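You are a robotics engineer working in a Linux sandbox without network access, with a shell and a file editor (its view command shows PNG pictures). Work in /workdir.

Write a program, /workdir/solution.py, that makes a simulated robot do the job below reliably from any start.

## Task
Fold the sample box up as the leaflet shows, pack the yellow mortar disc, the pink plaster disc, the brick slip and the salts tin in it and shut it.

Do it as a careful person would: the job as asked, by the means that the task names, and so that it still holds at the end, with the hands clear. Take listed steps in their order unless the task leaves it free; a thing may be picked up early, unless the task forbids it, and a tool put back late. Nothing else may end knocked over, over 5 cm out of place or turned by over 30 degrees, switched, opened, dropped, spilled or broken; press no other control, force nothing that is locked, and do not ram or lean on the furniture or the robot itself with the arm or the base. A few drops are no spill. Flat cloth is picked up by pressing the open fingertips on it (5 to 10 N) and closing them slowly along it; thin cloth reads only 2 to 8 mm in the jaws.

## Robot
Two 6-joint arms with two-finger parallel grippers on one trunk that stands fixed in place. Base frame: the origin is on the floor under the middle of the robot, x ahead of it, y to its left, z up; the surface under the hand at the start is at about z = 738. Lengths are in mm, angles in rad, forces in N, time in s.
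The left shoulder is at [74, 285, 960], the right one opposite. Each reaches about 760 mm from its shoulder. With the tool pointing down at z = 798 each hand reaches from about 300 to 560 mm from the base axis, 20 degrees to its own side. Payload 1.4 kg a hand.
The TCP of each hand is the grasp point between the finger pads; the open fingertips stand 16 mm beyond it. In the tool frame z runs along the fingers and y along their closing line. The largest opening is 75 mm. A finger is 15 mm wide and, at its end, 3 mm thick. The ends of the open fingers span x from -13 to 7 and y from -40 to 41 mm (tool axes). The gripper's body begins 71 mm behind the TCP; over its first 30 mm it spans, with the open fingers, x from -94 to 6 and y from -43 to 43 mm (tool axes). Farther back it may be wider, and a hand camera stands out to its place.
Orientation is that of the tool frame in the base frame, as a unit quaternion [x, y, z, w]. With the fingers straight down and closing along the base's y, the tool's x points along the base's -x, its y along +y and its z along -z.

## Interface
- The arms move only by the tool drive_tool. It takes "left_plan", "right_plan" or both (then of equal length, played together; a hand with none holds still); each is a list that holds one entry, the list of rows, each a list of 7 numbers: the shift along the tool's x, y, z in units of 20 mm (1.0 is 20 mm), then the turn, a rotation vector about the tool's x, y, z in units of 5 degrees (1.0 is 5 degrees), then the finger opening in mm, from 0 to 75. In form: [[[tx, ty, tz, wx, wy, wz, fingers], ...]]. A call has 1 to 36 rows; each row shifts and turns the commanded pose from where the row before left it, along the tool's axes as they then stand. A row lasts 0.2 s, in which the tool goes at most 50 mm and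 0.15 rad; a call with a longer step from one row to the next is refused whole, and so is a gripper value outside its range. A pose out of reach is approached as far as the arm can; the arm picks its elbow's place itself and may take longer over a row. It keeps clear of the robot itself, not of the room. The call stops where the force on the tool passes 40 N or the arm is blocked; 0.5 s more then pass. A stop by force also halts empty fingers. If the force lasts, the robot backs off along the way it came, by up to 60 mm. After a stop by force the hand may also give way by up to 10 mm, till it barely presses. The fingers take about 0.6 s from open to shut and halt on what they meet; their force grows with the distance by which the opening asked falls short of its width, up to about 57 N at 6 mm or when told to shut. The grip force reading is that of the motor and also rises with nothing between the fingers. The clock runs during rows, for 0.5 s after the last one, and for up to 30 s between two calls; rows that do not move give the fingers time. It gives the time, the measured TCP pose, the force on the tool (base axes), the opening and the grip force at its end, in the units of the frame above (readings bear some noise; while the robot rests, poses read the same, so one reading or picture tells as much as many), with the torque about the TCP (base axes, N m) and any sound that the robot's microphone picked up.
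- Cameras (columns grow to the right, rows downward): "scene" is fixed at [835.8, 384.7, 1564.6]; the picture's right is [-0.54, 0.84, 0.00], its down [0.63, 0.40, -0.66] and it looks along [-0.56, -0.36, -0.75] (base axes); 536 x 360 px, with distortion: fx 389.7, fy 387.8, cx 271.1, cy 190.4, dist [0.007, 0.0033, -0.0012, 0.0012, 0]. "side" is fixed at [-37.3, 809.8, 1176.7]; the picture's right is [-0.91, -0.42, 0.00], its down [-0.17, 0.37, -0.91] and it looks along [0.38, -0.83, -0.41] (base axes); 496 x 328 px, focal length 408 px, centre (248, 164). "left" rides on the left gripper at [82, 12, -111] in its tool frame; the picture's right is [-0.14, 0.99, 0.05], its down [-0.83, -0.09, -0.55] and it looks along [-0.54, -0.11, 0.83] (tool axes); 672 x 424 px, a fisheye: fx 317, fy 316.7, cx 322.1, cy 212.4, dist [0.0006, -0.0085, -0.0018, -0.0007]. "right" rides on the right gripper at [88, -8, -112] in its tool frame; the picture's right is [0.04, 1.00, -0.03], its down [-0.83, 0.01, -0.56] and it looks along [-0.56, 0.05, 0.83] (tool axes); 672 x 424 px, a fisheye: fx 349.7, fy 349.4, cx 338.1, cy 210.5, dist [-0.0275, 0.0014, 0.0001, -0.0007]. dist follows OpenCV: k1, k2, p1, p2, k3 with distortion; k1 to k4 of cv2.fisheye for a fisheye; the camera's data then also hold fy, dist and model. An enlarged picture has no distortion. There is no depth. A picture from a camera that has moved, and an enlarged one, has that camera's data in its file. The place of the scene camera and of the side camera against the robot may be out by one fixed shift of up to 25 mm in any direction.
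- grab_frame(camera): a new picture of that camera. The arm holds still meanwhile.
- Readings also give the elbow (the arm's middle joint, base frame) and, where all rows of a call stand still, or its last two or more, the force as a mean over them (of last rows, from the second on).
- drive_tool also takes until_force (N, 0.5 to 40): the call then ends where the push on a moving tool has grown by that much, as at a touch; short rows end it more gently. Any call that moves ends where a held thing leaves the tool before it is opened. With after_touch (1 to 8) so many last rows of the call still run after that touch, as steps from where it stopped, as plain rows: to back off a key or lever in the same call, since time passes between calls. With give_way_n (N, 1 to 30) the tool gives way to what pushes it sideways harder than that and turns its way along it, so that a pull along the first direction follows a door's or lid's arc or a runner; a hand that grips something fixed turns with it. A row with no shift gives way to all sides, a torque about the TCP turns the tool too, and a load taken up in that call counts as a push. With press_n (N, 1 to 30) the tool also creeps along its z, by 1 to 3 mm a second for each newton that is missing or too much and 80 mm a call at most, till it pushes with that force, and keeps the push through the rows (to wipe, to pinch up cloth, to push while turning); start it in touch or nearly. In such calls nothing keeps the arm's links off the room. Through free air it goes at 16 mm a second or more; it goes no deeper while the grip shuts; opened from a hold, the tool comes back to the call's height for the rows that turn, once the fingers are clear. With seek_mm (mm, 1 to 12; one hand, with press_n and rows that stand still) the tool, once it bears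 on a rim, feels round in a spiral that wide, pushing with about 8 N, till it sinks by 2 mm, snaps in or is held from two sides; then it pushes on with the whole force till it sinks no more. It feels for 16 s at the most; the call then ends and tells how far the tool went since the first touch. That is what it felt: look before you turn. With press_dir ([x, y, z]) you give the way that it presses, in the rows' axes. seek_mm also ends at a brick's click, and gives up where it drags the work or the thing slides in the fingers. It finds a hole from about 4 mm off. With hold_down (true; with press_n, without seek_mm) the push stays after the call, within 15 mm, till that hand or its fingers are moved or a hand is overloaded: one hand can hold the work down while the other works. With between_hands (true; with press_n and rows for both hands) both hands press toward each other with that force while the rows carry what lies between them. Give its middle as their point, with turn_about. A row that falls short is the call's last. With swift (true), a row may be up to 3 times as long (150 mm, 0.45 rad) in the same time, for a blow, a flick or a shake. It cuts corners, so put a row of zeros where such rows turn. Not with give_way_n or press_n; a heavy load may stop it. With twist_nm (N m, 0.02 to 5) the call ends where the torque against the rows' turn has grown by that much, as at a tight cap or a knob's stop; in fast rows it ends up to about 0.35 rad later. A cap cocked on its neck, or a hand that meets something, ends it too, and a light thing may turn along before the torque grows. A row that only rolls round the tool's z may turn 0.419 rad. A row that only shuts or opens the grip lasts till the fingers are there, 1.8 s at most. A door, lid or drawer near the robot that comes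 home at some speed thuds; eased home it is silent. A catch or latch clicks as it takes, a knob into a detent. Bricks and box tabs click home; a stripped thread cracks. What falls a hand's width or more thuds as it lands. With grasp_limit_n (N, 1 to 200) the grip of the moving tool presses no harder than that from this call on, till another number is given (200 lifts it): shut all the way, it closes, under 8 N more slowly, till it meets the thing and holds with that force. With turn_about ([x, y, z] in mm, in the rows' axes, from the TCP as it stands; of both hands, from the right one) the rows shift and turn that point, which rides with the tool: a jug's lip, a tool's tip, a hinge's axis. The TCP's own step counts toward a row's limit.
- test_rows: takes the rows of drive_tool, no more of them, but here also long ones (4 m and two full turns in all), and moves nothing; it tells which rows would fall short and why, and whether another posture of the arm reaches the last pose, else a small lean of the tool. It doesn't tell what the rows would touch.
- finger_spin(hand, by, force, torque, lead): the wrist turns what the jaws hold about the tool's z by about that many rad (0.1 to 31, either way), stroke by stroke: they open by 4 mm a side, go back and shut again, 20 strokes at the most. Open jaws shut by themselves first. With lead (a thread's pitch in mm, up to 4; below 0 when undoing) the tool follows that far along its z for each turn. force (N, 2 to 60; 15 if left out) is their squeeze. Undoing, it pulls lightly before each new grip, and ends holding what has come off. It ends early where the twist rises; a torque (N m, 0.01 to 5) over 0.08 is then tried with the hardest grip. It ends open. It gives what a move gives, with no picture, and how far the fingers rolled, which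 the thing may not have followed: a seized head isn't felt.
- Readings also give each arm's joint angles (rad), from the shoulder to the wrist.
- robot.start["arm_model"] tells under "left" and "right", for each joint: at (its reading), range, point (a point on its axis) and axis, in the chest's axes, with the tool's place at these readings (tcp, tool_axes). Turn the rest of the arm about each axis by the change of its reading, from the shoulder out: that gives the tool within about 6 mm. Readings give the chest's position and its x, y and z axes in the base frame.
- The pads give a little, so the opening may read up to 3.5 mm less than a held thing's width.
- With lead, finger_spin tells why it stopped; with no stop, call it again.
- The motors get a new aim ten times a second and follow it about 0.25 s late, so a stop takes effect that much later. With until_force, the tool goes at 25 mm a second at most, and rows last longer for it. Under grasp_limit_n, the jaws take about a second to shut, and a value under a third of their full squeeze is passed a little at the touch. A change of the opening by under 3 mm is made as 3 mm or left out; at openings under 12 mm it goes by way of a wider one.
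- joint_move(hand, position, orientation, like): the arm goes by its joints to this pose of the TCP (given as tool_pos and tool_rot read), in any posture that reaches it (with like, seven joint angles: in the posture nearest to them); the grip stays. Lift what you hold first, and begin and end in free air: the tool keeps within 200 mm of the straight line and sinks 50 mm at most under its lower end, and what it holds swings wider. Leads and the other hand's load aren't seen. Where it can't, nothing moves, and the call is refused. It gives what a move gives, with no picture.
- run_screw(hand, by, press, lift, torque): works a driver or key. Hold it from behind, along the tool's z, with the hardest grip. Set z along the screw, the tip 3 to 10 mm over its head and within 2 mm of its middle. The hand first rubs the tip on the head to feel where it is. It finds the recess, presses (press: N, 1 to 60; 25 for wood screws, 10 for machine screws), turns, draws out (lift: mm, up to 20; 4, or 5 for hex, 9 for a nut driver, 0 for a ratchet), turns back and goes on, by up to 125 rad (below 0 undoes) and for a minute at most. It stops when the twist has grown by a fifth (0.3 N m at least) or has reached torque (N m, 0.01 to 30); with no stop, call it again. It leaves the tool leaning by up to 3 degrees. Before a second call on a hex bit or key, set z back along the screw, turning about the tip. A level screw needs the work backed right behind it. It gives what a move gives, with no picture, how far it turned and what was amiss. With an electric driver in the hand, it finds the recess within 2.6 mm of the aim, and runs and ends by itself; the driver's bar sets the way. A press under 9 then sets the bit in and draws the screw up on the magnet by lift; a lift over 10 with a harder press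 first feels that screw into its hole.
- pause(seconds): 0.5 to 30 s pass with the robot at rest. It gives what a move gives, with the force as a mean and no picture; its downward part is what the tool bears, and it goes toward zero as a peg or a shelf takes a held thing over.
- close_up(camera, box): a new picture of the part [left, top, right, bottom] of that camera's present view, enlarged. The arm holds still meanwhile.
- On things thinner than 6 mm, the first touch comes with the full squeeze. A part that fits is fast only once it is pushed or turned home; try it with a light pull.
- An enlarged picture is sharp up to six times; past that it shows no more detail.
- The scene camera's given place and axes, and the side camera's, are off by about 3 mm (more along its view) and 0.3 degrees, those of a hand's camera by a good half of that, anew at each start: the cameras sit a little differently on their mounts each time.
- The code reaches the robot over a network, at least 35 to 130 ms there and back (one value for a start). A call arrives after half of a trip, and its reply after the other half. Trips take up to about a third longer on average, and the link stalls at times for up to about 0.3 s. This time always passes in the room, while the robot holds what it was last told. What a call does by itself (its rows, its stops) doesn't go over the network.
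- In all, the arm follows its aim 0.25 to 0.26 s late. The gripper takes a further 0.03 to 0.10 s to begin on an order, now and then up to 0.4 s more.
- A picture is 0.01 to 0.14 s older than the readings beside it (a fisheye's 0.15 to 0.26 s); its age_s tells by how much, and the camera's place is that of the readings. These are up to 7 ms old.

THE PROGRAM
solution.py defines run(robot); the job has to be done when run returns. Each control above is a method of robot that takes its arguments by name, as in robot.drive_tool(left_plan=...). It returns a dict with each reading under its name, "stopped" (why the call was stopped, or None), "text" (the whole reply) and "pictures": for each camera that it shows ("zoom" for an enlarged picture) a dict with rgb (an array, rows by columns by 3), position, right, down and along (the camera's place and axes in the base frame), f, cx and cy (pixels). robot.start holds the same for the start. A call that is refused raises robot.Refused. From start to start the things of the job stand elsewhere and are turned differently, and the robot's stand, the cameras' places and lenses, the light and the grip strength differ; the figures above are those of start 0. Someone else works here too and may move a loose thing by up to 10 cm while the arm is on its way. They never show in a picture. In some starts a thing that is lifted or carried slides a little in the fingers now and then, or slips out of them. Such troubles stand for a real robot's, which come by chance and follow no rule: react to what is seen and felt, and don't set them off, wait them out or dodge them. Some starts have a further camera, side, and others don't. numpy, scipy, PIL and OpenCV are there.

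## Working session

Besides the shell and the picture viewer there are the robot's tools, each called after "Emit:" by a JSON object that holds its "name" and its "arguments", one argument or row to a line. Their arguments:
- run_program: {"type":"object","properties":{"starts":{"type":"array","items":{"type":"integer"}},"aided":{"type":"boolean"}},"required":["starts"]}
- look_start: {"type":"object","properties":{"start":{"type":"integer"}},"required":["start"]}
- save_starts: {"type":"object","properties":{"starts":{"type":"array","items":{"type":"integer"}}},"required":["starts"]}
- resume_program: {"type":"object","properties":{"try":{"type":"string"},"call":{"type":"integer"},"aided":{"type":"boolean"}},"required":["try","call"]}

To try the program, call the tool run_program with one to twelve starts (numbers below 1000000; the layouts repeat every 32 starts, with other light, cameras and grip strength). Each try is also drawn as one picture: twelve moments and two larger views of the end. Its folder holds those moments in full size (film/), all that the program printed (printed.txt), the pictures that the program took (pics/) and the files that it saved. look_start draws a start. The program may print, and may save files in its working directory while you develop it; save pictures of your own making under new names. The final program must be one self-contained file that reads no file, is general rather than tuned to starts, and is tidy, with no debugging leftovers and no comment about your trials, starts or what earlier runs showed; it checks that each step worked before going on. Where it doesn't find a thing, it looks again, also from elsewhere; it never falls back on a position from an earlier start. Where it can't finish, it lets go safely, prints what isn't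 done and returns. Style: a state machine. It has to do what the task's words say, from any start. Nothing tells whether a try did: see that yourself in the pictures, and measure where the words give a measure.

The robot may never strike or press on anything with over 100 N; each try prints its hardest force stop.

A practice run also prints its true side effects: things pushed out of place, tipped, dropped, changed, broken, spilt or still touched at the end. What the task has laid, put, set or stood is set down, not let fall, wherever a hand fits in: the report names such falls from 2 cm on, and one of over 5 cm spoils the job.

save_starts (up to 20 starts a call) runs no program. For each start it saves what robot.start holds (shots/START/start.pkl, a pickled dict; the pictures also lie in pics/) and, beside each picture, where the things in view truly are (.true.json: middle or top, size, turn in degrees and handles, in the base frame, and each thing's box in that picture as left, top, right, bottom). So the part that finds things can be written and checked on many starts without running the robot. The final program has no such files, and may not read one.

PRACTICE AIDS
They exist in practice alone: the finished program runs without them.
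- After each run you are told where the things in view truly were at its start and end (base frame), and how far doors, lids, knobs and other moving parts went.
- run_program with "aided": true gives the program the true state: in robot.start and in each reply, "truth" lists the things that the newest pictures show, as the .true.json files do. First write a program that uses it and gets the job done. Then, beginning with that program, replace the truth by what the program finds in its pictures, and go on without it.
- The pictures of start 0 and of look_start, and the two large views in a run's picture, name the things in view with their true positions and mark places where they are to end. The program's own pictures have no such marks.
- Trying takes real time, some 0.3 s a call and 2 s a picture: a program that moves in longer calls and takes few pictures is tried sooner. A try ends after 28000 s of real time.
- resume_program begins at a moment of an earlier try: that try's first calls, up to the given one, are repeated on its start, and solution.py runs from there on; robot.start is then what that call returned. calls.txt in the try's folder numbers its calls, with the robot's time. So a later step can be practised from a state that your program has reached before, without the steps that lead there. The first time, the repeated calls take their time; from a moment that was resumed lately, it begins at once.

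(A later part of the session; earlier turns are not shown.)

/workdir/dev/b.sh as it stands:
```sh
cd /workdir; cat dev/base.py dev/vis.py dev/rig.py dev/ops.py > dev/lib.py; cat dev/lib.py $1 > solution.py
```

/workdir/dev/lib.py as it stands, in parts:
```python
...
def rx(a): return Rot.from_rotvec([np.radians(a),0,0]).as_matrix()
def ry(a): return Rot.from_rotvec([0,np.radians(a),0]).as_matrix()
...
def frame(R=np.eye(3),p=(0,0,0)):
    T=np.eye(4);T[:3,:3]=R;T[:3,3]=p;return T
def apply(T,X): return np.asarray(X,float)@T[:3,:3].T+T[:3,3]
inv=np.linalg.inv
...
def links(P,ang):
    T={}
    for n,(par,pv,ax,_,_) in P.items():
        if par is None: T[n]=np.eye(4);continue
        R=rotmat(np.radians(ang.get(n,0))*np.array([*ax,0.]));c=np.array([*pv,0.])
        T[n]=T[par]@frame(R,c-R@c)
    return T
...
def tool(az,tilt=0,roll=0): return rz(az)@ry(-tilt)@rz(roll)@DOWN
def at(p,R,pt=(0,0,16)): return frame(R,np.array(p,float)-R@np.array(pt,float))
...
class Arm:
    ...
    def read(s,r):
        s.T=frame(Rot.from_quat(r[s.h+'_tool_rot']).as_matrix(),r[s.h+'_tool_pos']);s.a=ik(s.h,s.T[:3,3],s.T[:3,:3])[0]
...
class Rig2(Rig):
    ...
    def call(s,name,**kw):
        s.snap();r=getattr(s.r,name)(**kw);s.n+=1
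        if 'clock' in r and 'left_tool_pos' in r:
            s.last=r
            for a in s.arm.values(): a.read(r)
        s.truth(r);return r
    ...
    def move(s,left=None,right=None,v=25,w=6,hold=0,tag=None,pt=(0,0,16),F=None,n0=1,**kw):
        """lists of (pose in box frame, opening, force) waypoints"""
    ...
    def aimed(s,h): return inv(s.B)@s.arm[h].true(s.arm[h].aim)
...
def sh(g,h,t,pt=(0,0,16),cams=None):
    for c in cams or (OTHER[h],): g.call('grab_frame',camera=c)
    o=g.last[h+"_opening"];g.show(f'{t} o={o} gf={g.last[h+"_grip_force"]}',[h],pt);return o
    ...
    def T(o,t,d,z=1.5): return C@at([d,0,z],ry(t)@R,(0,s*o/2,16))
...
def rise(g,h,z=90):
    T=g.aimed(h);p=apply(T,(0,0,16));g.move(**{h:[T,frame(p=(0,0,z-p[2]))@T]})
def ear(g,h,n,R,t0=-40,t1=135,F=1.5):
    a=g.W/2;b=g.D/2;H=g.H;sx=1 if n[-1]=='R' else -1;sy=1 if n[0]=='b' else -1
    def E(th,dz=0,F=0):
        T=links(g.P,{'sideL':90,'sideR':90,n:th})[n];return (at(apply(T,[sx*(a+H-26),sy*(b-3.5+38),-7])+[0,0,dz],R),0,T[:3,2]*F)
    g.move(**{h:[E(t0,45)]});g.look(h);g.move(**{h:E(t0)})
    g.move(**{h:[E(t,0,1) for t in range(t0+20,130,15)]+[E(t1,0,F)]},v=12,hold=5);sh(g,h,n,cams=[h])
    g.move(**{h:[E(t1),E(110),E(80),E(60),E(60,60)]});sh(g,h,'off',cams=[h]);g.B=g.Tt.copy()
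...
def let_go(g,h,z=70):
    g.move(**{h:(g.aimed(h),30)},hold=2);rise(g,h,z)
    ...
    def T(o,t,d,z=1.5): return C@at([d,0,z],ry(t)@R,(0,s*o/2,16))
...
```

```bash
cd /workdir; ls runs/032_start0 runs/048_start0; for r in 030 031 032 033; do f=$(ls runs/${r}_*/*.py 2>/dev/null | head -1); [ -n "$f" ] && echo "== $r" && sed -n '/^def main/,$p' $f | cut -c1-260; done
```

```text
runs/032_start0:
calls.txt
film
film.png
pics
printed.txt
snap.pkl
solution.py

runs/048_start0:
calls.txt
film
film.png
pics
printed.txt
snap.pkl
solution.py
== 030
def main(robot):
    g=Rig2(robot,'029:244')
    a=g.W/2;b=g.D/2;H=g.H
    R=tool(0,10);f=(0,-37.5,16)
    g.move(right=[at([0,-b-30,105],R,f),at([0,-b-75,100],R,f),at([0,-b-85,130],R,f)],pt=f,v=15);sh(g,'right','rel',f,cams=['right'])
    o=44;fa=(0,o/2+1.5,16);R=rx(15)@tool(0,10)
    g.move(right=[(at([0,-b-100,125],R,fa),o),at([0,-b-95,70],R,fa)],pt=fa)
    g.move(right=[at([0,-b-50,75],R,fa),at([0,-b-3,H+35],R,fa)],pt=fa,v=10);sh(g,'right','up',fa,cams=['right'])
    for ro in (30,60,90):
        g.move(right=[at([0,-b+3.5+36*np.sin(np.radians(t)),H+36*np.cos(np.radians(t))],R,fa) for t in (ro-15,ro)],pt=fa,v=6);sh(g,'right',ro,fa,cams=['right'])
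    for z,t in ((H-15,8),(H-33,0)):
        R=rx(t)@tool(0,10)
        g.move(right=(at([0,-b+42,z],R,fa),o,(0,1,0)),pt=fa,v=6);sh(g,'right',z,fa,cams=['right'])
    for o in (30,18,0):
        g.move(right=(at([0,-b-1.5+max(o,10)/2,H-35],R),o),n0=3);sh(g,'right',o,cams=['right']);print(g.last.get('sound'),g.last['text'][-100:] if o==0 else '')
    g.move(right=[(at([0,-b+3.5,H-35],R),40)],hold=3);rise(g,'right',110);sh(g,'right','off',cams=['right','left'])
== 031
def main(robot):
    g=Rig2(robot,'p6')
    a=g.W/2;b=g.D/2;H=g.H
    C=frame(rz(180),(a,10,0));R=rx(15)@tool(90,0)
    def W(th,F=0,r=44): return (C@at(ry(th)@[-r,0,-4],R),0,C[:3,:3]@ry(min(180,th+20))@[0,0,F])
    g.move([(C@at([-30,0,75],R),0),(C@at([-30,0,38],R),0)])
    for F,w in ((12,0),(12,30),(12,60),(22,0),(22,30),(32,0),(32,30)):
        g.move([W(t) for t in (75,90,105,120,135)]+[W(138,F)],v=10)
        for k in range(w//30): g.call('pause',seconds=30)
        sh(g,'left',(F,w))
        g.move([W(t) for t in (135,120,100,80,60)],v=10);sh(g,'left','off')
== 032
def main(robot):
    g=Rig2(robot,'031:181');g.B=g.Tt.copy()
    a=g.W/2;b=g.D/2;H=g.H
    rise(g,'left',75)
    C=frame(rz(0),(-a,10,0));R=rx(-15)@tool(-90,0)
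    def W(th,F=0,r=44): return (C@at(ry(th)@[-r,0,-4],R),0,C[:3,:3]@ry(min(180,th+20))@[0,0,F])
    g.move([(C@at([-30,0,85],R),0)]);g.look('left');g.move((C@at([-30,0,38],R),0))
    for F,w in ((22,3),(22,10),(26,20)):
        g.move([W(t) for t in (75,90,105,120,135)]+[W(142,F)],v=10)
        g.call('pause',seconds=w)
        sh(g,'left',(F,w))
        g.move([W(t) for t in (135,120,100,80,60)],v=10);sh(g,'left','off')
        if g.ang['sideL']>88: break
    rise(g,'left');rise(g,'right');g.B=g.Tt.copy()
    g.move(at([0,170,90],tool(-30,25)))
    for n,sx in (('bearL',-1),('bearR',1)):
        hold_side(g,'right',sx,-38,tool(90,35+6*sx))
        ear(g,'left',n,tool(-55,24+8*sx,20),t0=-65)
        let_go(g,'right')
    g.move(right=at([0,-170,90],tool(30,25)))
    for n,sx in (('fearR',1),('fearL',-1)):
        hold_side(g,'left',sx,42,tool(-90,28))
        ear(g,'right',n,tool(40,24+12*sx,-20),t0=-65)
        let_go(g,'left')
== 033
def main(robot):
    g=Rig2(robot,'032:261');g.B=g.Tt.copy()
    a=g.W/2;b=g.D/2;H=g.H
    press(g,'left',[0,50,1],tool(-70,32,30))
    g.move(right=(at([-10,-b-H-20,110],tool(0,10)),75));g.look('right')
    R=rx(15)@tool(0,5);f=(0,-37.5,16);e=-b-2*H-4.6
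    def W(ph,ro,s=0,F=(0,2,1)):
        T=links(g.P,{'front':ph,'top':ro/2,'inner':ro/2})['inner'];return (at(apply(T,[0,e,-1.5])-[0,0,s],R,f),75,F)
    g.move(right=[at([0,e-10,30],R,f),at([0,e-10,-1.5],R,f),(at([0,e-10,-1.5],R,f),75,(0,0,-5))],pt=f);sh(g,'right','down',f,cams=['right'])
    g.move(right=[(at([0,e,-1.5],R,f),75,(0,4,-4)),(at([0,e,-1.5],R,f),75,(0,12,-3))],v=4,pt=f);sh(g,'right','edge',f,cams=['right'])
    for w in ((3,6,0,(0,10,3)),(10,20,0,(0,8,1)),(20,30,0,(0,5,0)),(40,30,6,(0,3,0)),(60,25,10,(0,2,0))):
        g.move(right=W(*w),pt=f,v=6);sh(g,'right',w[:2],f,cams=['right'])
    g.move(right=[at([0,-b-70,85],R,f),at([0,-b-115,60],R,f),at([0,-b-125,100],R,f)],pt=f,v=15);sh(g,'right','rel',f,cams=['right'])
    o=44;fa=(0,o/2+1.5,16);R=rx(20)@tool(0,10)
    g.move(right=[(at([0,-b-125,110],R,fa),o),at([0,-b-120,45],R,fa)],pt=fa)
    g.move(right=[at([0,-b-80,48],R,fa),at([0,-b-50,75],R,fa),at([0,-b-3,H+35],R,fa)],pt=fa,v=10);sh(g,'right','up',fa,cams=['right'])
    for ro in (30,60,90):
        g.move(right=[at([0,-b+3.5+36*np.sin(np.radians(t)),H+36*np.cos(np.radians(t))],R,fa) for t in (ro-15,ro)],pt=fa,v=6);sh(g,'right',ro,fa,cams=['right'])
    for z,t in ((H-15,8),(H-33,0)):
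        R=rx(t)@tool(0,10)
        g.move(right=(at([0,-b+42,z],R,fa),o,(0,1,0)),pt=fa,v=6);sh(g,'right',z,fa,cams=['right'])
    for o in (30,18,0):
        g.move(right=(at([0,-b-1.5+max(o,10)/2,H-35],R),o),n0=3);sh(g,'right',o,cams=['right'])
    g.move(right=[(at([0,-b+3.5,H-35],R),40)],hold=3);rise(g,'right',110);sh(g,'right','off',cams=['right','left'])
```

```bash
cd /workdir; cat > dev/e.py <<'E'
def main(robot):
    g=Rig2(robot,'047:524');g.B=g.Tt.copy()
    a=g.W/2;b=g.D/2;H=g.H;f=b+H;L=f+g.D-11;w=H-7.3
    for n,sx in (('bearR',1),('bearL',-1)):
        ear(g,'left',n,tool(-55,24+8*sx,20),t0=40,t1=150,F=3)
    R=ry(0)@tool(-90,42);P=lambda p,l:links(g.P,{'back':p,'lid':l})['lid']
    G=at([5-a,f+70,22],R);U=at([5-a,f+75,65],R)
    g.move([(at([5-a,f+75,85],R),40),(U,40),(G,40),(G,0)],hold=2)
    for ps in ((5,15),(30,45),(55,62)):
        g.move([P(p,0)@G for p in ps],v=10);sh(g,'left',ps,cams=['right','scene'])
    g.move([(g.aimed('left'),40)],hold=3);sh(g,'left','off',cams=['right','scene'])
    R=tool(-50,35)
    g.move([at([-60,f,200],tool(-90,0)),at([-60,L-60,200],tool(-90,20)),(at([20,L+30,180],R),0),at([20,L+25,30],R),at([20,L-25,30],R)])
    for p,l in ((30,0),(50,0),(70,0),(88,0),(90,20),(90,40),(90,55)):
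        g.move(at(apply(P(p,l),[20,L-45,-5]),R),v=12);sh(g,'left',(p,l),cams=['right','scene'])
    let_go(g,'right',70);g.move(right=at([0,-b-90,110],tool(40,25)))
    for p,l in ((90,65),(90,75),(90,85)):
        g.move(at(apply(P(p,l),[20,L-45,-3]),tool(-55,40)),v=12);sh(g,'left',(p,l),cams=['right','scene'])
E
sh dev/b.sh dev/e.py; python3 dev/dry.py 047:524
```

```text
dry ok
```

Emit:
{"name": "resume_program", "arguments": {
  "try": "047_start0",
  "call": 524,
  "aided": true
}}

```text
start 0: the program ran to its end; ended at 1078 s after 49 calls; force stops 0; side effects: post box front is still touched; post box inner is still touched; picture: runs/049_start0/film.png
truly, at the start (base frame, mm): sample box middle [411.0, 42.0, 740.0], turned 15.0 degrees; yellow mortar disc middle [455.0, -254.0, 747.0], turned 60.0 degrees; sample box inside top [411.0, 44.0, 741.0], turned 15.0 degrees; pink plaster disc middle [247.0, -174.0, 747.0], turned -177.0 degrees; brick slip middle [371.0, -262.0, 747.0], turned 89.0 degrees; salts tin middle [307.0, -386.0, 748.0], turned 97.0 degrees; sample box left side middle [290.0, 10.0, 740.0], turned to 0.0 degrees (shut 90.0, open 0.0); sample box left back ear middle [261.0, 122.0, 740.0], turned to 0.0 degrees (shut 90.0, open 0.0); sample box left front ear middle [319.0, -101.0, 740.0], turned to -0.0 degrees (shut 90.0, open 0.0); sample box back wall middle [381.0, 156.0, 740.0], turned to -0.0 degrees (shut 90.0, open 0.0); sample box front wall middle [441.0, -71.0, 740.0], turned to -0.0 degrees (shut 90.0, open 0.0); sample box left lid wing middle [241.0, 239.0, 740.0], turned to 0.0 degrees (shut 90.0, open 0.0); sample box wall top middle [449.0, -102.0, 740.0], turned to -0.0 degrees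 (shut 90.0, open 0.0); sample box inner wall middle [457.0, -132.0, 740.0], turned to -0.0 degrees (shut 90.0, open 0.0); sample box lid middle [353.0, 264.0, 740.0], turned to 0.0 degrees (shut 90.0, open 0.0); sample box right side middle [533.0, 74.0, 740.0], turned to 0.0 degrees (shut 90.0, open 0.0)
truly, at the end (base frame, mm): sample box middle [443.0, -55.0, 740.0], turned 5.0 degrees; yellow mortar disc middle [455.0, -254.0, 747.0], turned 60.0 degrees; sample box inside top [443.0, -54.0, 741.0], turned 5.0 degrees; pink plaster disc middle [247.0, -174.0, 747.0], turned -177.0 degrees; brick slip middle [371.0, -262.0, 747.0], turned 89.0 degrees; salts tin middle [307.0, -386.0, 748.0], turned 97.0 degrees; sample box wall top middle [451.0, -141.0, 796.0], turned to 79.0 degrees (shut 90.0, open 0.0); sample box inner wall middle [451.0, -138.0, 769.0], turned to 101.4 degrees (shut 90.0, open 0.0); sample box front wall middle [451.0, -144.0, 768.0], turned to 90.0 degrees (shut 90.0, open 0.0); sample box left front ear middle [384.0, -147.0, 768.0], turned to 89.6 degrees (shut 90.0, open 0.0); sample box left side middle [346.0, -64.0, 768.0], turned to 89.5 degrees (shut 90.0, open 0.0); sample box right side middle [540.0, -46.0, 768.0], turned to 90.1 degrees (shut 90.0, open 0.0); sample box right back ear middle [503.0, 36.0, 768.0], turned to 90.3 degrees (shut 90.0, open 0.0); sample box left back ear middle [367.0, 27.0, 768.0], turned to 82.8 degrees (shut 90.0, open 0.0); sample box back wall middle [432.0, 61.0, 745.0], turned to 9.9 degrees (shut 90.0, open 0.0); sample box lid middle [422.0, 171.0, 762.0], turned to -0.9 degrees (shut 90.0, open 0.0)
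truly, parts that move: sample box left side turns from 90 (shut) to 0 (open) degrees: 0 at the start, 0 to 91.3 on the way, 89.5 at the end; sample box left back ear turns from 90 (shut) to 0 (open) degrees: 0 at the start, 0 to 154.3 on the way, 82.8 at the end; sample box left front ear turns from 90 (shut) to 0 (open) degrees: -0 at the start, -0 to 89.9 on the way, 89.6 at the end; sample box back wall turns from 90 (shut) to 0 (open) degrees: -0 at the start, -0.2 to 9.9 on the way, 9.9 at the end; sample box front wall turns from 90 (shut) to 0 (open) degrees: -0 at the start, -0 to 90.3 on the way, 90 at the end; sample box left lid wing turns from 90 (shut) to 0 (open) degrees: 0 at the start, 0 to 103.2 on the way, 90.7 at the end; sample box wall top turns from 90 (shut) to 0 (open) degrees: -0 at the start, -0 to 79.2 on the way, 79 at the end; sample box inner wall turns from 90 (shut) to 0 (open) degrees: -0 at the start, -0 to 101.4 on the way, 101.4 at the end
look left [-1.2  7.6 -1.8 -0.   0.1 -0. ] (18, 105, 0.38) REJ
530 bearR o=0.0 gf=41.1: l[82.1 51.4 32.4] e[10.2 -4.7 2.6] F[1.5 -1.1 -0.6] box[4 -4 0] -2/0 bearR=168
532 off o=0.0 gf=40.9: l[68.2 111. 84. ] e[0.7 0.5 -5.8] F[-1.4 1.4 3.7] box[4 -4 0] -2/0 bearR=90
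look left [ 1.3  5.6 -4.1  0.   0.   0. ] (24, 84, 0.11) REJ
538 bearL o=0.0 gf=41.2: l[-79.5 52.2 31.5] e[-7.5 -3.9 1.7] F[-1.5 -0.7 -1.5] box[-1 -1 0] 1/0 bearL=154
540 off o=0.0 gf=40.6: l[-68.6 110. 85.3] e[-1. -0.6 -4.5] F[-0.8 1.1 5.2] box[-1 -1 0] 1/0 bearL=83
544 (5, 15) o=2.3 gf=57.0: l[-94.7 207.6 50. ] e[-2.7 2.8 -3.8] F[-0.6 1.2 4.3] box[0 0 1] -0/1 wingL=90 lid=7
547 (30, 45) o=1.9 gf=57.3: l[-96.2 171.9 102.7] e[-4.2 9.5 -1.8] F[-0. -1.3 2.6] box[-1 1 1] 1/1 sideL=90 bearL=85 lid=14
550 (55, 62) o=1.9 gf=56.3: l[-95.6 138. 124.4] e[-3.6 9.4 3. ] F[0.5 -2. 1.3] bearL=87 lid=11
553 off o=39.9 gf=0.0: l[-93.6 132.5 122.6] e[-1.6 3.8 1.2] F[0.3 -0.6 -0.2] bearL=83 back=8 lid=-3
557 (30, 0) o=0.0 gf=43.5: l[20.5 247.6 82.6] e[0.5 2.1 -1.9] F[-2.2 1. 4.1] box[0 -3 0] -0/0 lid=-1
560 (50, 0) o=0.0 gf=43.1: l[20.4 207.2 131.7] e[0.4 0.1 -1.3] F[-1.1 0.9 2.2] box[0 -3 0] -0/0 
563 (70, 0) o=0.0 gf=43.5: l[21.2 153.9 163.7] e[1.2 -0.6 -1.7] F[-0.7 0.5 0.2] box[0 -3 0] -0/0 back=10
566 (88, 0) o=0.0 gf=43.2: l[20.5 100.9 176.6] e[0.5 0.7 -0.9] F[-0.1 -0.1 -0.7] box[0 -3 0] -0/0 
569 (90, 20) o=0.0 gf=43.3: l[20.2 52.7 170.8] e[0.2 0.7 -1.3] F[-0.4 0.3 -0.1] box[0 -3 0] -0/0 
572 (90, 40) o=0.0 gf=43.2: l[20.2 14.9 151.9] e[0.2 0.4 -0.6] F[0.7 -0.9 -1. ] box[0 -2 0] -0/0 
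{'left hand out of reach, approached as far as the arm can': 'row 3 (row 3: the arm would meet the other arm; short by 9.0 mm and 0.0 rad)'}
ERR reach
```

```bash
cd /workdir; cat > dev/e.py <<'E'
def main(robot):
    g=Rig2(robot,'049:553');g.B=g.Tt.copy()
    a=g.W/2;b=g.D/2;H=g.H;f=b+H;L=f+g.D-11;w=H-7.3
    P=lambda p,l:links(g.P,{'back':p,'lid':l})['lid']
    R=tool(-50,35)
    g.move([at([-60,f,200],tool(-90,0)),at([-60,L-60,200],tool(-90,20)),(at([20,L+40,180],R),0),at([20,L+35,8],R),at([20,L-12,10],R)])
    for p,l in ((15,0),(30,0),(50,0),(70,0),(88,0),(90,20),(90,40)):
        g.move(at(apply(P(p,l),[20,L-(20 if p<20 else 45),-5]),R),v=12);sh(g,'left',(p,l),cams=['right','scene'])
    let_go(g,'right',70);g.move(right=at([0,-b-90,110],tool(40,25)))
    for p,l in ((90,55),(90,65),(90,75),(90,85)):
        g.move(at(apply(P(p,l),[20,L-45,-3]),tool(-55,40)),v=12);sh(g,'left',(p,l),cams=['right','scene'])
E
sh dev/b.sh dev/e.py; python3 dev/dry.py 049:553
```

```text
dry ok
```

Emit:
{"name": "resume_program", "arguments": {
  "try": "049_start0",
  "call": 553,
  "aided": true
}}

```text
start 0: the program ran to its end; ended at 1089 s after 37 calls; force stops 0; side effects: post box lid is still touched; picture: runs/050_start0/film.png
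truly, at the start (base frame, mm): sample box middle [411.0, 42.0, 740.0], turned 15.0 degrees; yellow mortar disc middle [455.0, -254.0, 747.0], turned 60.0 degrees; sample box inside top [411.0, 44.0, 741.0], turned 15.0 degrees; pink plaster disc middle [247.0, -174.0, 747.0], turned -177.0 degrees; brick slip middle [371.0, -262.0, 747.0], turned 89.0 degrees; salts tin middle [307.0, -386.0, 748.0], turned 97.0 degrees; sample box left side middle [290.0, 10.0, 740.0], turned to 0.0 degrees (shut 90.0, open 0.0); sample box left back ear middle [261.0, 122.0, 740.0], turned to 0.0 degrees (shut 90.0, open 0.0); sample box left front ear middle [319.0, -101.0, 740.0], turned to -0.0 degrees (shut 90.0, open 0.0); sample box back wall middle [381.0, 156.0, 740.0], turned to -0.0 degrees (shut 90.0, open 0.0); sample box front wall middle [441.0, -71.0, 740.0], turned to -0.0 degrees (shut 90.0, open 0.0); sample box left lid wing middle [241.0, 239.0, 740.0], turned to 0.0 degrees (shut 90.0, open 0.0); sample box wall top middle [449.0, -102.0, 740.0], turned to -0.0 degrees (shut 90.0, open 0.0); sample box inner wall middle [457.0, -132.0, 740.0], turned to -0.0 degrees (shut 90.0, open 0.0); sample box lid middle [353.0, 264.0, 740.0], turned to 0.0 degrees (shut 90.0, open 0.0); sample box right side middle [533.0, 74.0, 740.0], turned to 0.0 degrees (shut 90.0, open 0.0)
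truly, at the end (base frame, mm): sample box middle [422.0, -188.0, 740.0], turned -16.0 degrees; yellow mortar disc middle [441.0, -312.0, 747.0], turned 66.0 degrees; sample box inside top [422.0, -187.0, 741.0], turned -16.0 degrees; pink plaster disc middle [247.0, -174.0, 747.0], turned -177.0 degrees; brick slip middle [358.0, -299.0, 747.0], turned 74.0 degrees; salts tin middle [307.0, -386.0, 748.0], turned 97.0 degrees; sample box lid middle [452.0, -83.0, 853.0], turned to 71.3 degrees (shut 90.0, open 0.0); sample box back wall middle [453.0, -80.0, 756.0], turned to 36.2 degrees (shut 90.0, open 0.0); sample box right lid wing middle [531.0, -128.0, 850.0], turned to 103.0 degrees (shut 90.0, open 0.0); sample box right back ear middle [511.0, -124.0, 768.0], turned to 90.0 degrees (shut 90.0, open 0.0); sample box wall top middle [398.0, -271.0, 796.0], turned to 79.6 degrees (shut 90.0, open 0.0); sample box left back ear middle [381.0, -84.0, 768.0], turned to 84.7 degrees (shut 90.0, open 0.0); sample box right side middle [515.0, -215.0, 768.0], turned to 90.1 degrees (shut 90.0, open 0.0); sample box inner wall middle [399.0, -267.0, 769.0], turned to 99.6 degrees (shut 90.0, open 0.0); sample box lid flap middle [439.0, -128.0, 924.0], turned to 95.2 degrees (shut 90.0, open 0.0); sample box left lid wing middle [357.0, -79.0, 850.0], turned to 90.9 degrees (shut 90.0, open 0.0)
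truly, parts that move: sample box left side turns from 90 (shut) to 0 (open) degrees: 0 at the start, 0 to 91.3 on the way, 89 at the end; sample box left back ear turns from 90 (shut) to 0 (open) degrees: 0 at the start, 0 to 154.3 on the way, 84.7 at the end; sample box left front ear turns from 90 (shut) to 0 (open) degrees: -0 at the start, -0 to 90.2 on the way, 89.6 at the end; sample box back wall turns from 90 (shut) to 0 (open) degrees: -0 at the start, -0.2 to 52.3 on the way, 36.2 at the end; sample box front wall turns from 90 (shut) to 0 (open) degrees: -0 at the start, -0 to 90.4 on the way, 89.6 at the end; sample box left lid wing turns from 90 (shut) to 0 (open) degrees: 0 at the start, 0 to 103.2 on the way, 90.9 at the end; sample box wall top turns from 90 (shut) to 0 (open) degrees: -0 at the start, -0 to 79.6 on the way, 79.6 at the end; sample box inner wall turns from 90 (shut) to 0 (open) degrees: -0 at the start, -0 to 101.4 on the way, 99.6 at the end
557 (15, 0) o=0.0 gf=43.6: l[23.6 305.3 44. ] e[3.6 19.2 -3.6] F[-2.1 -2.9 3.4] box[1 -4 0] -0/0 lid=-1
560 (30, 0) o=0.0 gf=43.4: l[29.7 283.5 82. ] e[9.7 38. -2.5] F[-1.3 -6.9 0.5] box[3 -12 0] -1/0 lid=3
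563 (50, 0) o=0.0 gf=42.9: l[32.1 244.9 136.2] e[12.1 37.7 3.2] F[-0.9 -7.2 -1.4] box[4 -14 0] -1/0 lid=20
566 (70, 0) o=0.0 gf=43.4: l[31.9 161.9 168. ] e[11.9 7.4 2.7] F[-1.7 -1.5 -0.6] box[4 -14 0] -1/0 back=23 lid=57
569 (88, 0) o=0.0 gf=43.4: l[21.9 105. 174.5] e[1.9 4.8 -3. ] F[-0.9 -0.2 0.4] box[2 -9 0] -0/0 back=40 lid=59
572 (90, 20) o=0.0 gf=43.3: l[21.3 59.4 170.6] e[1.3 7.5 -1.5] F[-0.2 -1.2 -0.7] box[2 -9 0] -0/0 lid=64
575 (90, 40) o=0.0 gf=43.2: l[37.6 49.8 159. ] e[17.6 35.4 6.6] F[-0. -7.1 -4.4] box[6 -16 0] -2/0 bearR=91
581 (90, 55) o=0.0 gf=43.2: l[24. -6.8 129.8] e[4. 2.4 1.6] F[0.7 -2.7 -3.1] box[-24 -103 0] -15/0 bearL=86 back=46 inner=100 lid=58 bearR=90 flap=95
584 (90, 65) o=0.0 gf=43.4: l[26.4 -17. 112.5] e[6.4 3.3 2.5] F[0.5 -2. -2.1] box[-27 -113 0] -17/0 lid=60
587 (90, 75) o=0.0 gf=42.4: l[28.3 -25. 93.9] e[8.3 3. 3.7] F[0. -1.7 -1.9] box[-30 -123 0] -19/0 lid=62
590 (90, 85) o=0.0 gf=42.9: l[30.9 -30.3 81.6] e[10.9 2. 12.2] F[1.6 -3.9 -5.8] box[-33 -132 0] -21/0 bearL=85 back=36 lid=71
```

```bash
cd /workdir; ls runs/050_start0/pics | head -30; ls runs/050_start0/film | head -30
```

```text
623_scene.json
623_scene.png
626_right.json
626_right.png
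627_scene.json
627_scene.png
629_right.json
629_right.png
630_scene.json
630_scene.png
632_right.json
632_right.png
633_scene.json
633_scene.png
635_right.json
635_right.png
636_scene.json
636_scene.png
638_right.json
638_right.png
639_scene.json
639_scene.png
641_right.json
641_right.png
642_scene.json
642_scene.png
644_right.json
644_right.png
645_scene.json
645_scene.png
00_1026s.png
01_1060s.png
02_1067s.png
03_1071s.png
04_1074s.png
05_1075s.png
06_1077s.png
07_1079s.png
08_1085s.png
09_1088s.png
10_1089s.png
11_1089s.png
```

View /workdir/runs/050_start0/film.png

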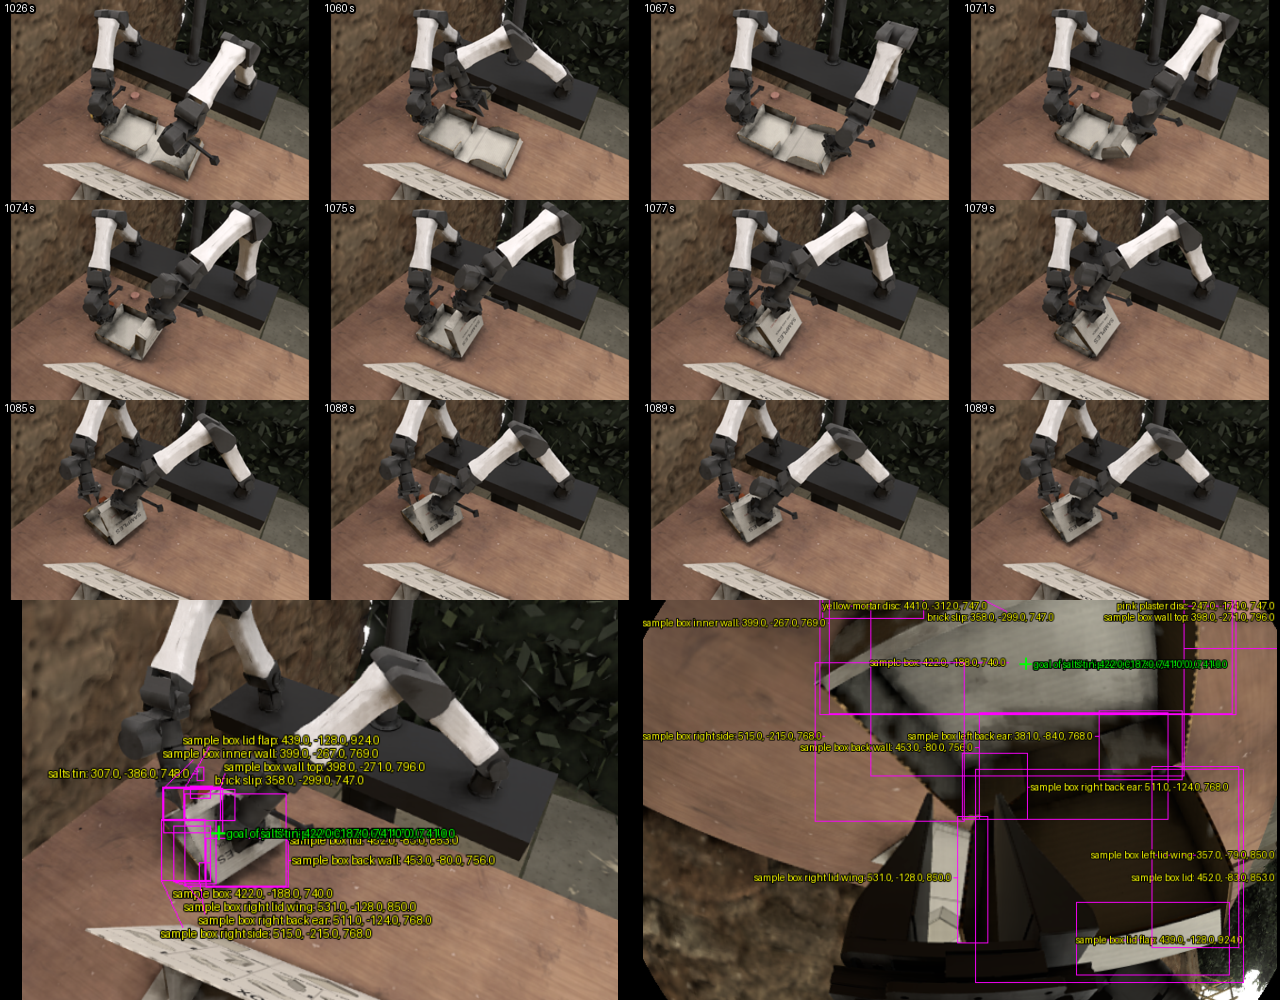

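```bash
cd /workdir; cat > dev/e.py <<'E'
def main(robot):
    g=Rig2(robot,'049:553');g.B=g.Tt.copy()
    a=g.W/2;b=g.D/2;H=g.H;f=b+H;L=f+g.D-11;w=H-7.3
    P=lambda p,l:links(g.P,{'back':p,'lid':l})['lid']
    R=rx(-45)@tool(0,10)
    E=lambda p,l:at(apply(P(p,l),[10,L,-1.5]),R,(0,-5,-4))
    g.move([at([-60,f,200],tool(-90,0)),at([-60,L-60,200],tool(-90,20)),(at([20,L+40,180],R),0),at([10,L+25,10],R),E(7,0)])
    for ps in ((15,30),(45,60),(70,)):
        g.move([E(p,0) for p in ps],v=12);sh(g,'left',ps,cams=['right','scene'])
    Q=lambda p,l,d:at(apply(P(p,l),[10,f+d,-4]),R)
    for p,l,d in ((70,0,80),(75,0,20),(92,0,15),(92,10,50),(92,25,70),(92,40,80),(92,50,85)):
        g.move(Q(p,l,d),v=12);sh(g,'left',(p,l),cams=['right','scene'])
    let_go(g,'right',70);g.move(right=at([0,-b-90,110],tool(40,25)))
    for p,l,d in ((92,60,95),(92,70,105),(92,80,110),(92,90,110)):
        g.move(Q(p,l,d),v=12);sh(g,'left',(p,l),cams=['right','scene'])
    g.move((Q(92,90,110),0,(0,0,-12)));sh(g,'left','press',cams=['right','scene'])
    rise(g,'left',170);g.call('pause',seconds=5);sh(g,'left','off',cams=['right','scene'])
E
sh dev/b.sh dev/e.py; python3 dev/dry.py 049:553
```

```text
dry ok
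```

Emit:
{"name": "resume_program", "arguments": {
  "try": "049_start0",
  "call": 553,
  "aided": true
}}

```text
start 0: the program ran to its end; ended at 1105 s after 53 calls; force stops 0; side effects: post box lid is still touched; picture: runs/051_start0/film.png
truly, at the start (base frame, mm): sample box middle [411.0, 42.0, 740.0], turned 15.0 degrees; yellow mortar disc middle [455.0, -254.0, 747.0], turned 60.0 degrees; sample box inside top [411.0, 44.0, 741.0], turned 15.0 degrees; pink plaster disc middle [247.0, -174.0, 747.0], turned -177.0 degrees; brick slip middle [371.0, -262.0, 747.0], turned 89.0 degrees; salts tin middle [307.0, -386.0, 748.0], turned 97.0 degrees; sample box left side middle [290.0, 10.0, 740.0], turned to 0.0 degrees (shut 90.0, open 0.0); sample box left back ear middle [261.0, 122.0, 740.0], turned to 0.0 degrees (shut 90.0, open 0.0); sample box left front ear middle [319.0, -101.0, 740.0], turned to -0.0 degrees (shut 90.0, open 0.0); sample box back wall middle [381.0, 156.0, 740.0], turned to -0.0 degrees (shut 90.0, open 0.0); sample box front wall middle [441.0, -71.0, 740.0], turned to -0.0 degrees (shut 90.0, open 0.0); sample box left lid wing middle [241.0, 239.0, 740.0], turned to 0.0 degrees (shut 90.0, open 0.0); sample box wall top middle [449.0, -102.0, 740.0], turned to -0.0 degrees (shut 90.0, open 0.0); sample box inner wall middle [457.0, -132.0, 740.0], turned to -0.0 degrees (shut 90.0, open 0.0); sample box lid middle [353.0, 264.0, 740.0], turned to 0.0 degrees (shut 90.0, open 0.0); sample box right side middle [533.0, 74.0, 740.0], turned to 0.0 degrees (shut 90.0, open 0.0)
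truly, at the end (base frame, mm): sample box middle [449.0, -188.0, 751.0], turned -10.0 degrees; yellow mortar disc middle [448.0, -304.0, 747.0], turned 54.0 degrees; sample box inside top [449.0, -187.0, 753.0], turned -10.0 degrees; pink plaster disc middle [247.0, -174.0, 747.0], turned -177.0 degrees; brick slip middle [363.0, -302.0, 747.0], turned 81.0 degrees; salts tin middle [307.0, -386.0, 748.0], turned 97.0 degrees; sample box lid middle [468.0, -73.0, 899.0], turned to 17.9 degrees (shut 90.0, open 0.0); sample box left lid wing middle [373.0, -79.0, 904.0], turned to 90.7 degrees (shut 90.0, open 0.0); sample box wall top middle [433.0, -280.0, 796.0], turned to 79.2 degrees (shut 90.0, open 0.0); sample box lid flap middle [466.0, -89.0, 987.0], turned to 85.2 degrees (shut 90.0, open 0.0); sample box inner wall middle [434.0, -273.0, 770.0], turned to 100.0 degrees (shut 90.0, open 0.0); sample box right lid wing middle [551.0, -109.0, 904.0], turned to 102.9 degrees (shut 90.0, open 0.0); sample box front wall middle [433.0, -280.0, 768.0], turned to 89.6 degrees (shut 90.0, open 0.0); sample box back wall middle [465.0, -91.0, 789.0], turned to 59.8 degrees (shut 90.0, open 0.0); sample box right side middle [544.0, -208.0, 779.0], turned to 90.1 degrees (shut 90.0, open 0.0); sample box left back ear middle [395.0, -95.0, 791.0], turned to 87.3 degrees (shut 90.0, open 0.0)
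truly, parts that move: sample box left side turns from 90 (shut) to 0 (open) degrees: 0 at the start, 0 to 89.5 on the way, 89 at the end; sample box left back ear turns from 90 (shut) to 0 (open) degrees: 0 at the start, 0 to 90.1 on the way, 87.3 at the end; sample box left front ear turns from 90 (shut) to 0 (open) degrees: -0 at the start, -0 to 90 on the way, 89.6 at the end; sample box back wall turns from 90 (shut) to 0 (open) degrees: -0 at the start, -0 to 90.5 on the way, 59.8 at the end; sample box front wall turns from 90 (shut) to 0 (open) degrees: -0 at the start, -0 to 90.4 on the way, 89.6 at the end; sample box left lid wing turns from 90 (shut) to 0 (open) degrees: 0 at the start, 0 to 90.7 on the way, 90.7 at the end; sample box wall top turns from 90 (shut) to 0 (open) degrees: -0 at the start, -0 to 79.2 on the way, 79.2 at the end; sample box inner wall turns from 90 (shut) to 0 (open) degrees: -0 at the start, -0 to 101.4 on the way, 100 at the end
557 (15, 30) o=0.0 gf=43.5: l[13.5 275.6 87.5] e[0.1 3.3 -5.1] F[-0.5 -0.6 0.6] box[0 -2 0] -0/0 lid=3
560 (45, 60) o=0.0 gf=42.8: l[14.7 195.1 168.8] e[1.2 3.8 -5.9] F[-0.4 -1. 0.1] lid=10
563 (70,) o=0.0 gf=43.1: l[14.1 160.7 184. ] e[0.6 4.4 -7.4] F[0.2 -1.5 0. ] back=60
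566 (70, 0) o=0.0 gf=43.3: l[12.9 144.1 126.9] e[2.9 4.9 0.7] F[1.1 -4.6 -3.8] box[0 -2 0] -0/0 lid=8
569 (75, 0) o=0.0 gf=43.0: l[11.4 116.9 69.9] e[1.4 4.4 -2.2] F[0.6 -3.7 -3.2] box[1 -3 0] -0/0 bearL=88 back=62 lid=7
572 (92, 0) o=0.0 gf=42.8: l[11.2 99.6 64.7] e[1.2 9.1 -6.2] F[0.8 -4.5 -2.2] box[1 -3 0] -0/0 bearL=88 back=75 lid=3
575 (92, 10) o=0.0 gf=43.7: l[7.9 90.9 90.8] e[-2.1 10.4 -14.7] F[-0.8 -1.1 1.6] box[0 -3 0] -0/0 back=84 lid=4
578 (92, 25) o=0.0 gf=43.2: l[12.9 69.2 109.2] e[2.9 10.4 -10.8] F[-0.4 -3. -0.8] box[1 -4 0] -0/0 back=90 lid=14
581 (92, 40) o=0.0 gf=43.5: l[13.1 46.6 110.6] e[3.1 10.1 -7.3] F[0.4 -4.4 -1.8] box[2 -5 0] -0/0 lid=33
584 (92, 50) o=0.0 gf=43.4: l[14.1 37.2 106.3] e[4.1 14.7 -5. ] F[0.9 -6.7 -3.3] box[2 -8 0] -0/0 lid=40
590 (92, 60) o=0.0 gf=43.1: l[10. 8.8 101.3] e[0. 3.8 -2.5] F[0.6 -2.5 -1.3] box[-7 -88 0] -8/0 bearL=88 back=74 inner=100 lid=22 flap=85
593 (92, 70) o=0.0 gf=43.4: l[10.9 -8.2 89.4] e[0.9 3.4 -2.6] F[0.5 -2.4 -1.3] box[-5 -96 0] -10/0 back=80
596 (92, 80) o=0.0 gf=43.4: l[12. -16.5 71.8] e[2. 4.9 -3.2] F[0.4 -2.9 -1.6] box[-5 -111 0] -12/0 back=78
599 (92, 90) o=0.0 gf=43.8: l[14.2 -20.8 57. ] e[4.2 2.2 1.1] F[0.1 -2.3 -1.7] box[-6 -125 0] -14/0 back=68 lid=18
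602 press o=0.0 gf=43.3: l[-10.1 7. 2.3] e[-20.1 30. -53.6] F[-0.7 -0.3 -5.7] box[-9 -134 0] -13/0 bearL=86 back=47
606 off o=0.0 gf=42.7: l[12.1 -20.2 159.5] e[2.1 2.8 -10.5] F[-1.1 0.9 1.4] box[-6 -134 11] -15/8 bearL=87 back=60
```

```bash
cd /workdir; cat > dev/e.py <<'E'
def main(robot):
    g=Rig2(robot,'049:553');g.B=g.Tt.copy()
    a=g.W/2;b=g.D/2;H=g.H;f=b+H;L=f+g.D-11;w=H-7.3
    P=lambda p,l:links(g.P,{'back':p,'lid':l})['lid']
    R=rx(-45)@tool(0,10)
    E=lambda p,l:at(apply(P(p,l),[10,L,-1.5]),R,(0,-5,-4))
    g.move([at([-60,f,200],tool(-90,0)),at([-60,L-60,200],tool(-90,20)),(at([20,L+40,180],R),0),at([10,L+25,10],R)])
    let_go(g,'right',90)
    for c,az,d,az2 in (((455,-254),0,(38,32),0),((371,-262),84,(38,-35),90),((247,-174),40,(-38,32),0),((307,-386),0,(-38,-33),60)):
        p=apply(inv(g.B),[*c,742]);T=lambda z:at([p[0],p[1],z],tool(az,3));U=lambda z:at([*d,z],tool(az2,3))
        g.move(right=[(T(90),75),(T(3),75)]);g.move(right=(T(3),0),hold=4,grasp_limit_n=15);sh(g,'right','grip',cams=['right'])
        o=g.last['right_opening']
        g.move(right=[T(90),U(90),U(6)]);g.move(right=[(U(6),min(75,o+12))],hold=2);rise(g,'right',90)
    Rh=tool(0,38);G=at([-a+36,-b+3,33],Rh);back=lambda d:G@frame(p=(0,0,-d))
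    g.move(right=[(back(70),36),(G,36),(G,0)],hold=2,grasp_limit_n=200);sh(g,'right','hold',cams=['right','scene'])
    for ps in ((7,15,30),(45,60),(70,)):
        g.move([E(p,0) for p in ps],v=12)
    Q=lambda p,l,d:at(apply(P(p,l),[10,f+d,-4]),R)
    for p,l,d in ((75,0,60),(92,0,40),(92,10,60),(92,25,80),(92,40,100),(92,55,110)):
        g.move(Q(p,l,d),v=12);sh(g,'left',(p,l),cams=['right','scene'])
    g.move(right=(G,24),hold=2);g.move(right=[back(60),frame(p=(0,-70,10))@back(60),at([0,-b-90,110],tool(40,25))])
    for p,l,d in ((92,60,110),(92,70,110),(92,80,110),(92,90,110)):
        g.move(Q(p,l,d),v=12);sh(g,'left',(p,l),cams=['right','scene'])
    g.move((Q(92,90,110),0,(0,0,-12)));sh(g,'left','press',cams=['right','scene'])
    rise(g,'left',170);g.call('pause',seconds=5);sh(g,'left','off',cams=['right','scene'])
E
sh dev/b.sh dev/e.py; python3 dev/dry.py 049:553
```

```text
559 grip o=55 gf=57.3: r[-9. -200.4 -3.1] e[-3.6 -0.1 -6.1] F[-0. 0. -0.] 

(75,o+12))],hold=2);rise(g,'right',90)
    ~~~~~~^^^^^^^^^^^^^^^^^^^^^^^^^^
  File "/workdir/solution.py", line 264, in move
    if min(m,(c-LO).min(),(HI-c).min())<0.005: raise RuntimeError(f'unreachable {h} {apply(inv(s.B)@T,(0,0,16))} {np.degrees(c)} {m}')
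                                               ^^^^^^^^^^^^^^^^^^^^^^^^^^^^^^^^^^^^^^^^^^^^^^^^^^^^^^^^^^^^^^^^^^^^^^^^^^^^^^^^^^^^^^^
RuntimeError: unreachable right [38. 32. 90.] [ 32.1  76.9 -77.1  88.6   0.3  29.7] -0.13398941532064895
```

```bash
cd /workdir; python3 - <<'E'
s=open('dev/e.py').read()
s=s.replace("tool(az,3)","ry(-t)@tool(az,0)").replace("tool(az2,3)","ry(-t)@tool(az2,0)").replace("        p=apply(inv(g.B)","        t=14 if d[0]>0 else 0;p=apply(inv(g.B)")
open('dev/e.py','w').write(s)
E
sh dev/b.sh dev/e.py; python3 dev/dry.py 049:553
```

```text
dry ok
```

Emit:
{"name": "resume_program", "arguments": {
  "try": "049_start0",
  "call": 553,
  "aided": true
}}

```text
start 0: the program ran to its end; ended at 1173 s after 72 calls; force stops 0; side effects: post box lid is still touched; picture: runs/052_start0/film.png
truly, at the start (base frame, mm): sample box middle [411.0, 42.0, 740.0], turned 15.0 degrees; yellow mortar disc middle [455.0, -254.0, 747.0], turned 60.0 degrees; sample box inside top [411.0, 44.0, 741.0], turned 15.0 degrees; pink plaster disc middle [247.0, -174.0, 747.0], turned -177.0 degrees; brick slip middle [371.0, -262.0, 747.0], turned 89.0 degrees; salts tin middle [307.0, -386.0, 748.0], turned 97.0 degrees; sample box left side middle [290.0, 10.0, 740.0], turned to 0.0 degrees (shut 90.0, open 0.0); sample box left back ear middle [261.0, 122.0, 740.0], turned to 0.0 degrees (shut 90.0, open 0.0); sample box left front ear middle [319.0, -101.0, 740.0], turned to -0.0 degrees (shut 90.0, open 0.0); sample box back wall middle [381.0, 156.0, 740.0], turned to -0.0 degrees (shut 90.0, open 0.0); sample box front wall middle [441.0, -71.0, 740.0], turned to -0.0 degrees (shut 90.0, open 0.0); sample box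 left lid wing middle [241.0, 239.0, 740.0], turned to 0.0 degrees (shut 90.0, open 0.0); sample box wall top middle [449.0, -102.0, 740.0], turned to -0.0 degrees (shut 90.0, open 0.0); sample box inner wall middle [457.0, -132.0, 740.0], turned to -0.0 degrees (shut 90.0, open 0.0); sample box lid middle [353.0, 264.0, 740.0], turned to 0.0 degrees (shut 90.0, open 0.0); sample box right side middle [533.0, 74.0, 740.0], turned to 0.0 degrees (shut 90.0, open 0.0)
truly, at the end (base frame, mm): sample box middle [448.0, -77.0, 740.0], turned -5.0 degrees; yellow mortar disc middle [489.0, -42.0, 750.0], turned 50.0 degrees; sample box inside top [448.0, -75.0, 741.0], turned -5.0 degrees; pink plaster disc middle [409.0, -33.0, 750.0], turned 132.0 degrees; brick slip middle [480.0, -116.0, 750.0], turned 85.0 degrees; salts tin middle [349.0, -344.0, 748.0], turned 97.0 degrees; sample box lid flap middle [445.0, -106.0, 898.0], turned to 98.3 degrees (shut 90.0, open 0.0); sample box lid middle [452.0, -34.0, 856.0], turned to 55.5 degrees (shut 90.0, open 0.0); sample box wall top middle [440.0, -163.0, 796.0], turned to 78.6 degrees (shut 90.0, open 0.0); sample box right lid wing middle [537.0, -60.0, 844.0], turned to 103.0 degrees (shut 90.0, open 0.0); sample box front wall middle [439.0, -166.0, 768.0], turned to 89.6 degrees (shut 90.0, open 0.0); sample box inner wall middle [440.0, -159.0, 769.0], turned to 100.5 degrees (shut 90.0, open 0.0); sample box left lid wing middle [357.0, -44.0, 843.0], turned to 88.2 degrees (shut 90.0, open 0.0); sample box back wall middle [456.0, 18.0, 767.0], turned to 77.9 degrees (shut 90.0, open 0.0); sample box right back ear middle [523.0, 3.0, 768.0], turned to 89.3 degrees (shut 90.0, open 0.0); sample box right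 side middle [544.0, -86.0, 768.0], turned to 90.1 degrees (shut 90.0, open 0.0)
truly, parts that move: sample box left side turns from 90 (shut) to 0 (open) degrees: 0 at the start, 0 to 89.5 on the way, 89.5 at the end; sample box left back ear turns from 90 (shut) to 0 (open) degrees: 0 at the start, 0 to 90 on the way, 88.8 at the end; sample box left front ear turns from 90 (shut) to 0 (open) degrees: -0 at the start, -0 to 89.8 on the way, 89.6 at the end; sample box back wall turns from 90 (shut) to 0 (open) degrees: -0 at the start, -0 to 90.5 on the way, 77.9 at the end; sample box front wall turns from 90 (shut) to 0 (open) degrees: -0 at the start, -0 to 90.3 on the way, 89.6 at the end; sample box left lid wing turns from 90 (shut) to 0 (open) degrees: 0 at the start, 0 to 91.3 on the way, 88.2 at the end; sample box wall top turns from 90 (shut) to 0 (open) degrees: -0 at the start, -0 to 79.1 on the way, 78.6 at the end; sample box inner wall turns from 90 (shut) to 0 (open) degrees: -0 at the start, -0 to 101.5 on the way, 100.5 at the end
559 grip o=45.2 gf=13.5: r[-8. -200.6 -1. ] e[-2.5 -0.3 -4. ] F[-0.2 0.2 -0. ] inner=100
565 grip o=48.3 gf=14.6: r[-90.3 -200.8 4.5] e[-0.5 0.1 1.5] F[2. -0.9 -6.8] 
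571 grip o=44.8 gf=13.5: r[-206.7 -103.6 -0.4] e[-1. -1.1 -3.4] F[-0.4 0.2 -0.8] 
577 grip o=0.0 gf=0.0: r[-166.2 -317.5 -0.2] e[-1.8 1.4 -3.2] F[-0.2 0. -1.1] 
583 hold o=8.7 gf=56.6: r[-60.8 -85.9 31.8] e[0.2 0.1 -1.2] F[2.2 0.6 -3.6] box[0 7 0] -0/0 inner=101
589 (75, 0) o=0.0 gf=43.0: l[12.6 125.5 108.1] e[2.6 2.7 -2.7] F[0.4 -2.4 -1.7] box[1 4 0] -0/0 bearL=88 back=68 lid=8
592 (92, 0) o=0.0 gf=43.2: l[10.9 95.4 93.3] e[0.9 5.7 -2.5] F[0.7 -3.5 -2. ] box[1 4 0] -0/0 bearL=89 back=85 lid=6
595 (92, 10) o=0.0 gf=43.3: l[8.7 84.8 106.5] e[-1.3 6.3 -8.7] F[0. -1.8 -0.4] box[1 4 0] -0/0 back=90
598 (92, 25) o=0.0 gf=42.6: l[12.8 62.3 121.8] e[2.8 8. -7. ] F[-0. -3.5 -2. ] box[1 3 0] -0/0 lid=22
601 (92, 40) o=0.0 gf=43.4: l[14.5 39.1 122. ] e[4.5 16. -10.7] F[-0. -5.5 -2.1] box[3 -1 0] -2/0 lid=35
604 (92, 55) o=0.0 gf=43.2: l[18.7 15.3 117.4] e[8.7 18.3 -1.6] F[1.2 -8.9 -4.5] box[7 -10 0] -3/0 lid=45 flap=113
609 (92, 60) o=0.0 gf=43.5: l[14.8 -6.8 113.1] e[4.8 1.4 2.2] F[0.4 -2.3 -1. ] box[3 -23 0] -10/0 wingL=87 inner=100 lid=52 flap=104
612 (92, 70) o=0.0 gf=43.8: l[13. -16.2 98.6] e[3. 0.1 5.1] F[0.6 -2.2 -1.4] box[3 -23 0] -10/0 lid=64
615 (92, 80) o=0.0 gf=43.0: l[11.4 -22.8 79.7] e[1.4 -1.5 4.7] F[0.8 -2. -1.3] box[3 -23 0] -10/0 lid=78
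618 (92, 90) o=0.0 gf=43.3: l[13. -25.7 64.6] e[3. -2.7 8.6] F[0.5 -1.9 -2.3] box[3 -23 0] -10/0 lid=89 flap=101
621 press o=0.0 gf=43.3: l[11.3 -22.1 55.1] e[1.3 0.9 -0.8] F[0.4 -1.7 -13. ] box[3 -23 0] -10/0 lid=92 flap=98
625 off o=0.0 gf=43.1: l[11.3 -22.6 164.1] e[1.3 0.4 -5.9] F[-0.3 -0. -0.1] box[3 -23 0] -10/0 bearL=89 back=78 lid=56
```

```bash
cd /workdir; cp dev/e.py dev/e_close.py; cat > dev/e.py <<'E'
def main(robot):
    g=Rig2(robot,'052:583');g.B=g.Tt.copy()
    a=g.W/2;b=g.D/2;H=g.H;f=b+H;L=f+g.D-11;w=H-7.3
    R=tool(0,10)
    g.move([at([0,L+30,120],R)])
    for y,z,F in ((25,25,0),(38,2,6)):
        g.move([at([0,L-35,110],R),at([0,L-35,45],R),at([0,L-10,30],R),at([0,L+20,28],R),(at([0,L+y,z],R),0,(0,0,-F))],v=10,hold=10);sh(g,'left','open',cams=['left','scene'])
        g.move([at([0,L+20,40],R),at([0,L-15,60],R),at([0,L-25,110],R)],v=10);sh(g,'left','off',cams=['left','scene'])
E
sh dev/b.sh dev/e.py; python3 dev/dry.py 052:583
```

```text
dry ok
```

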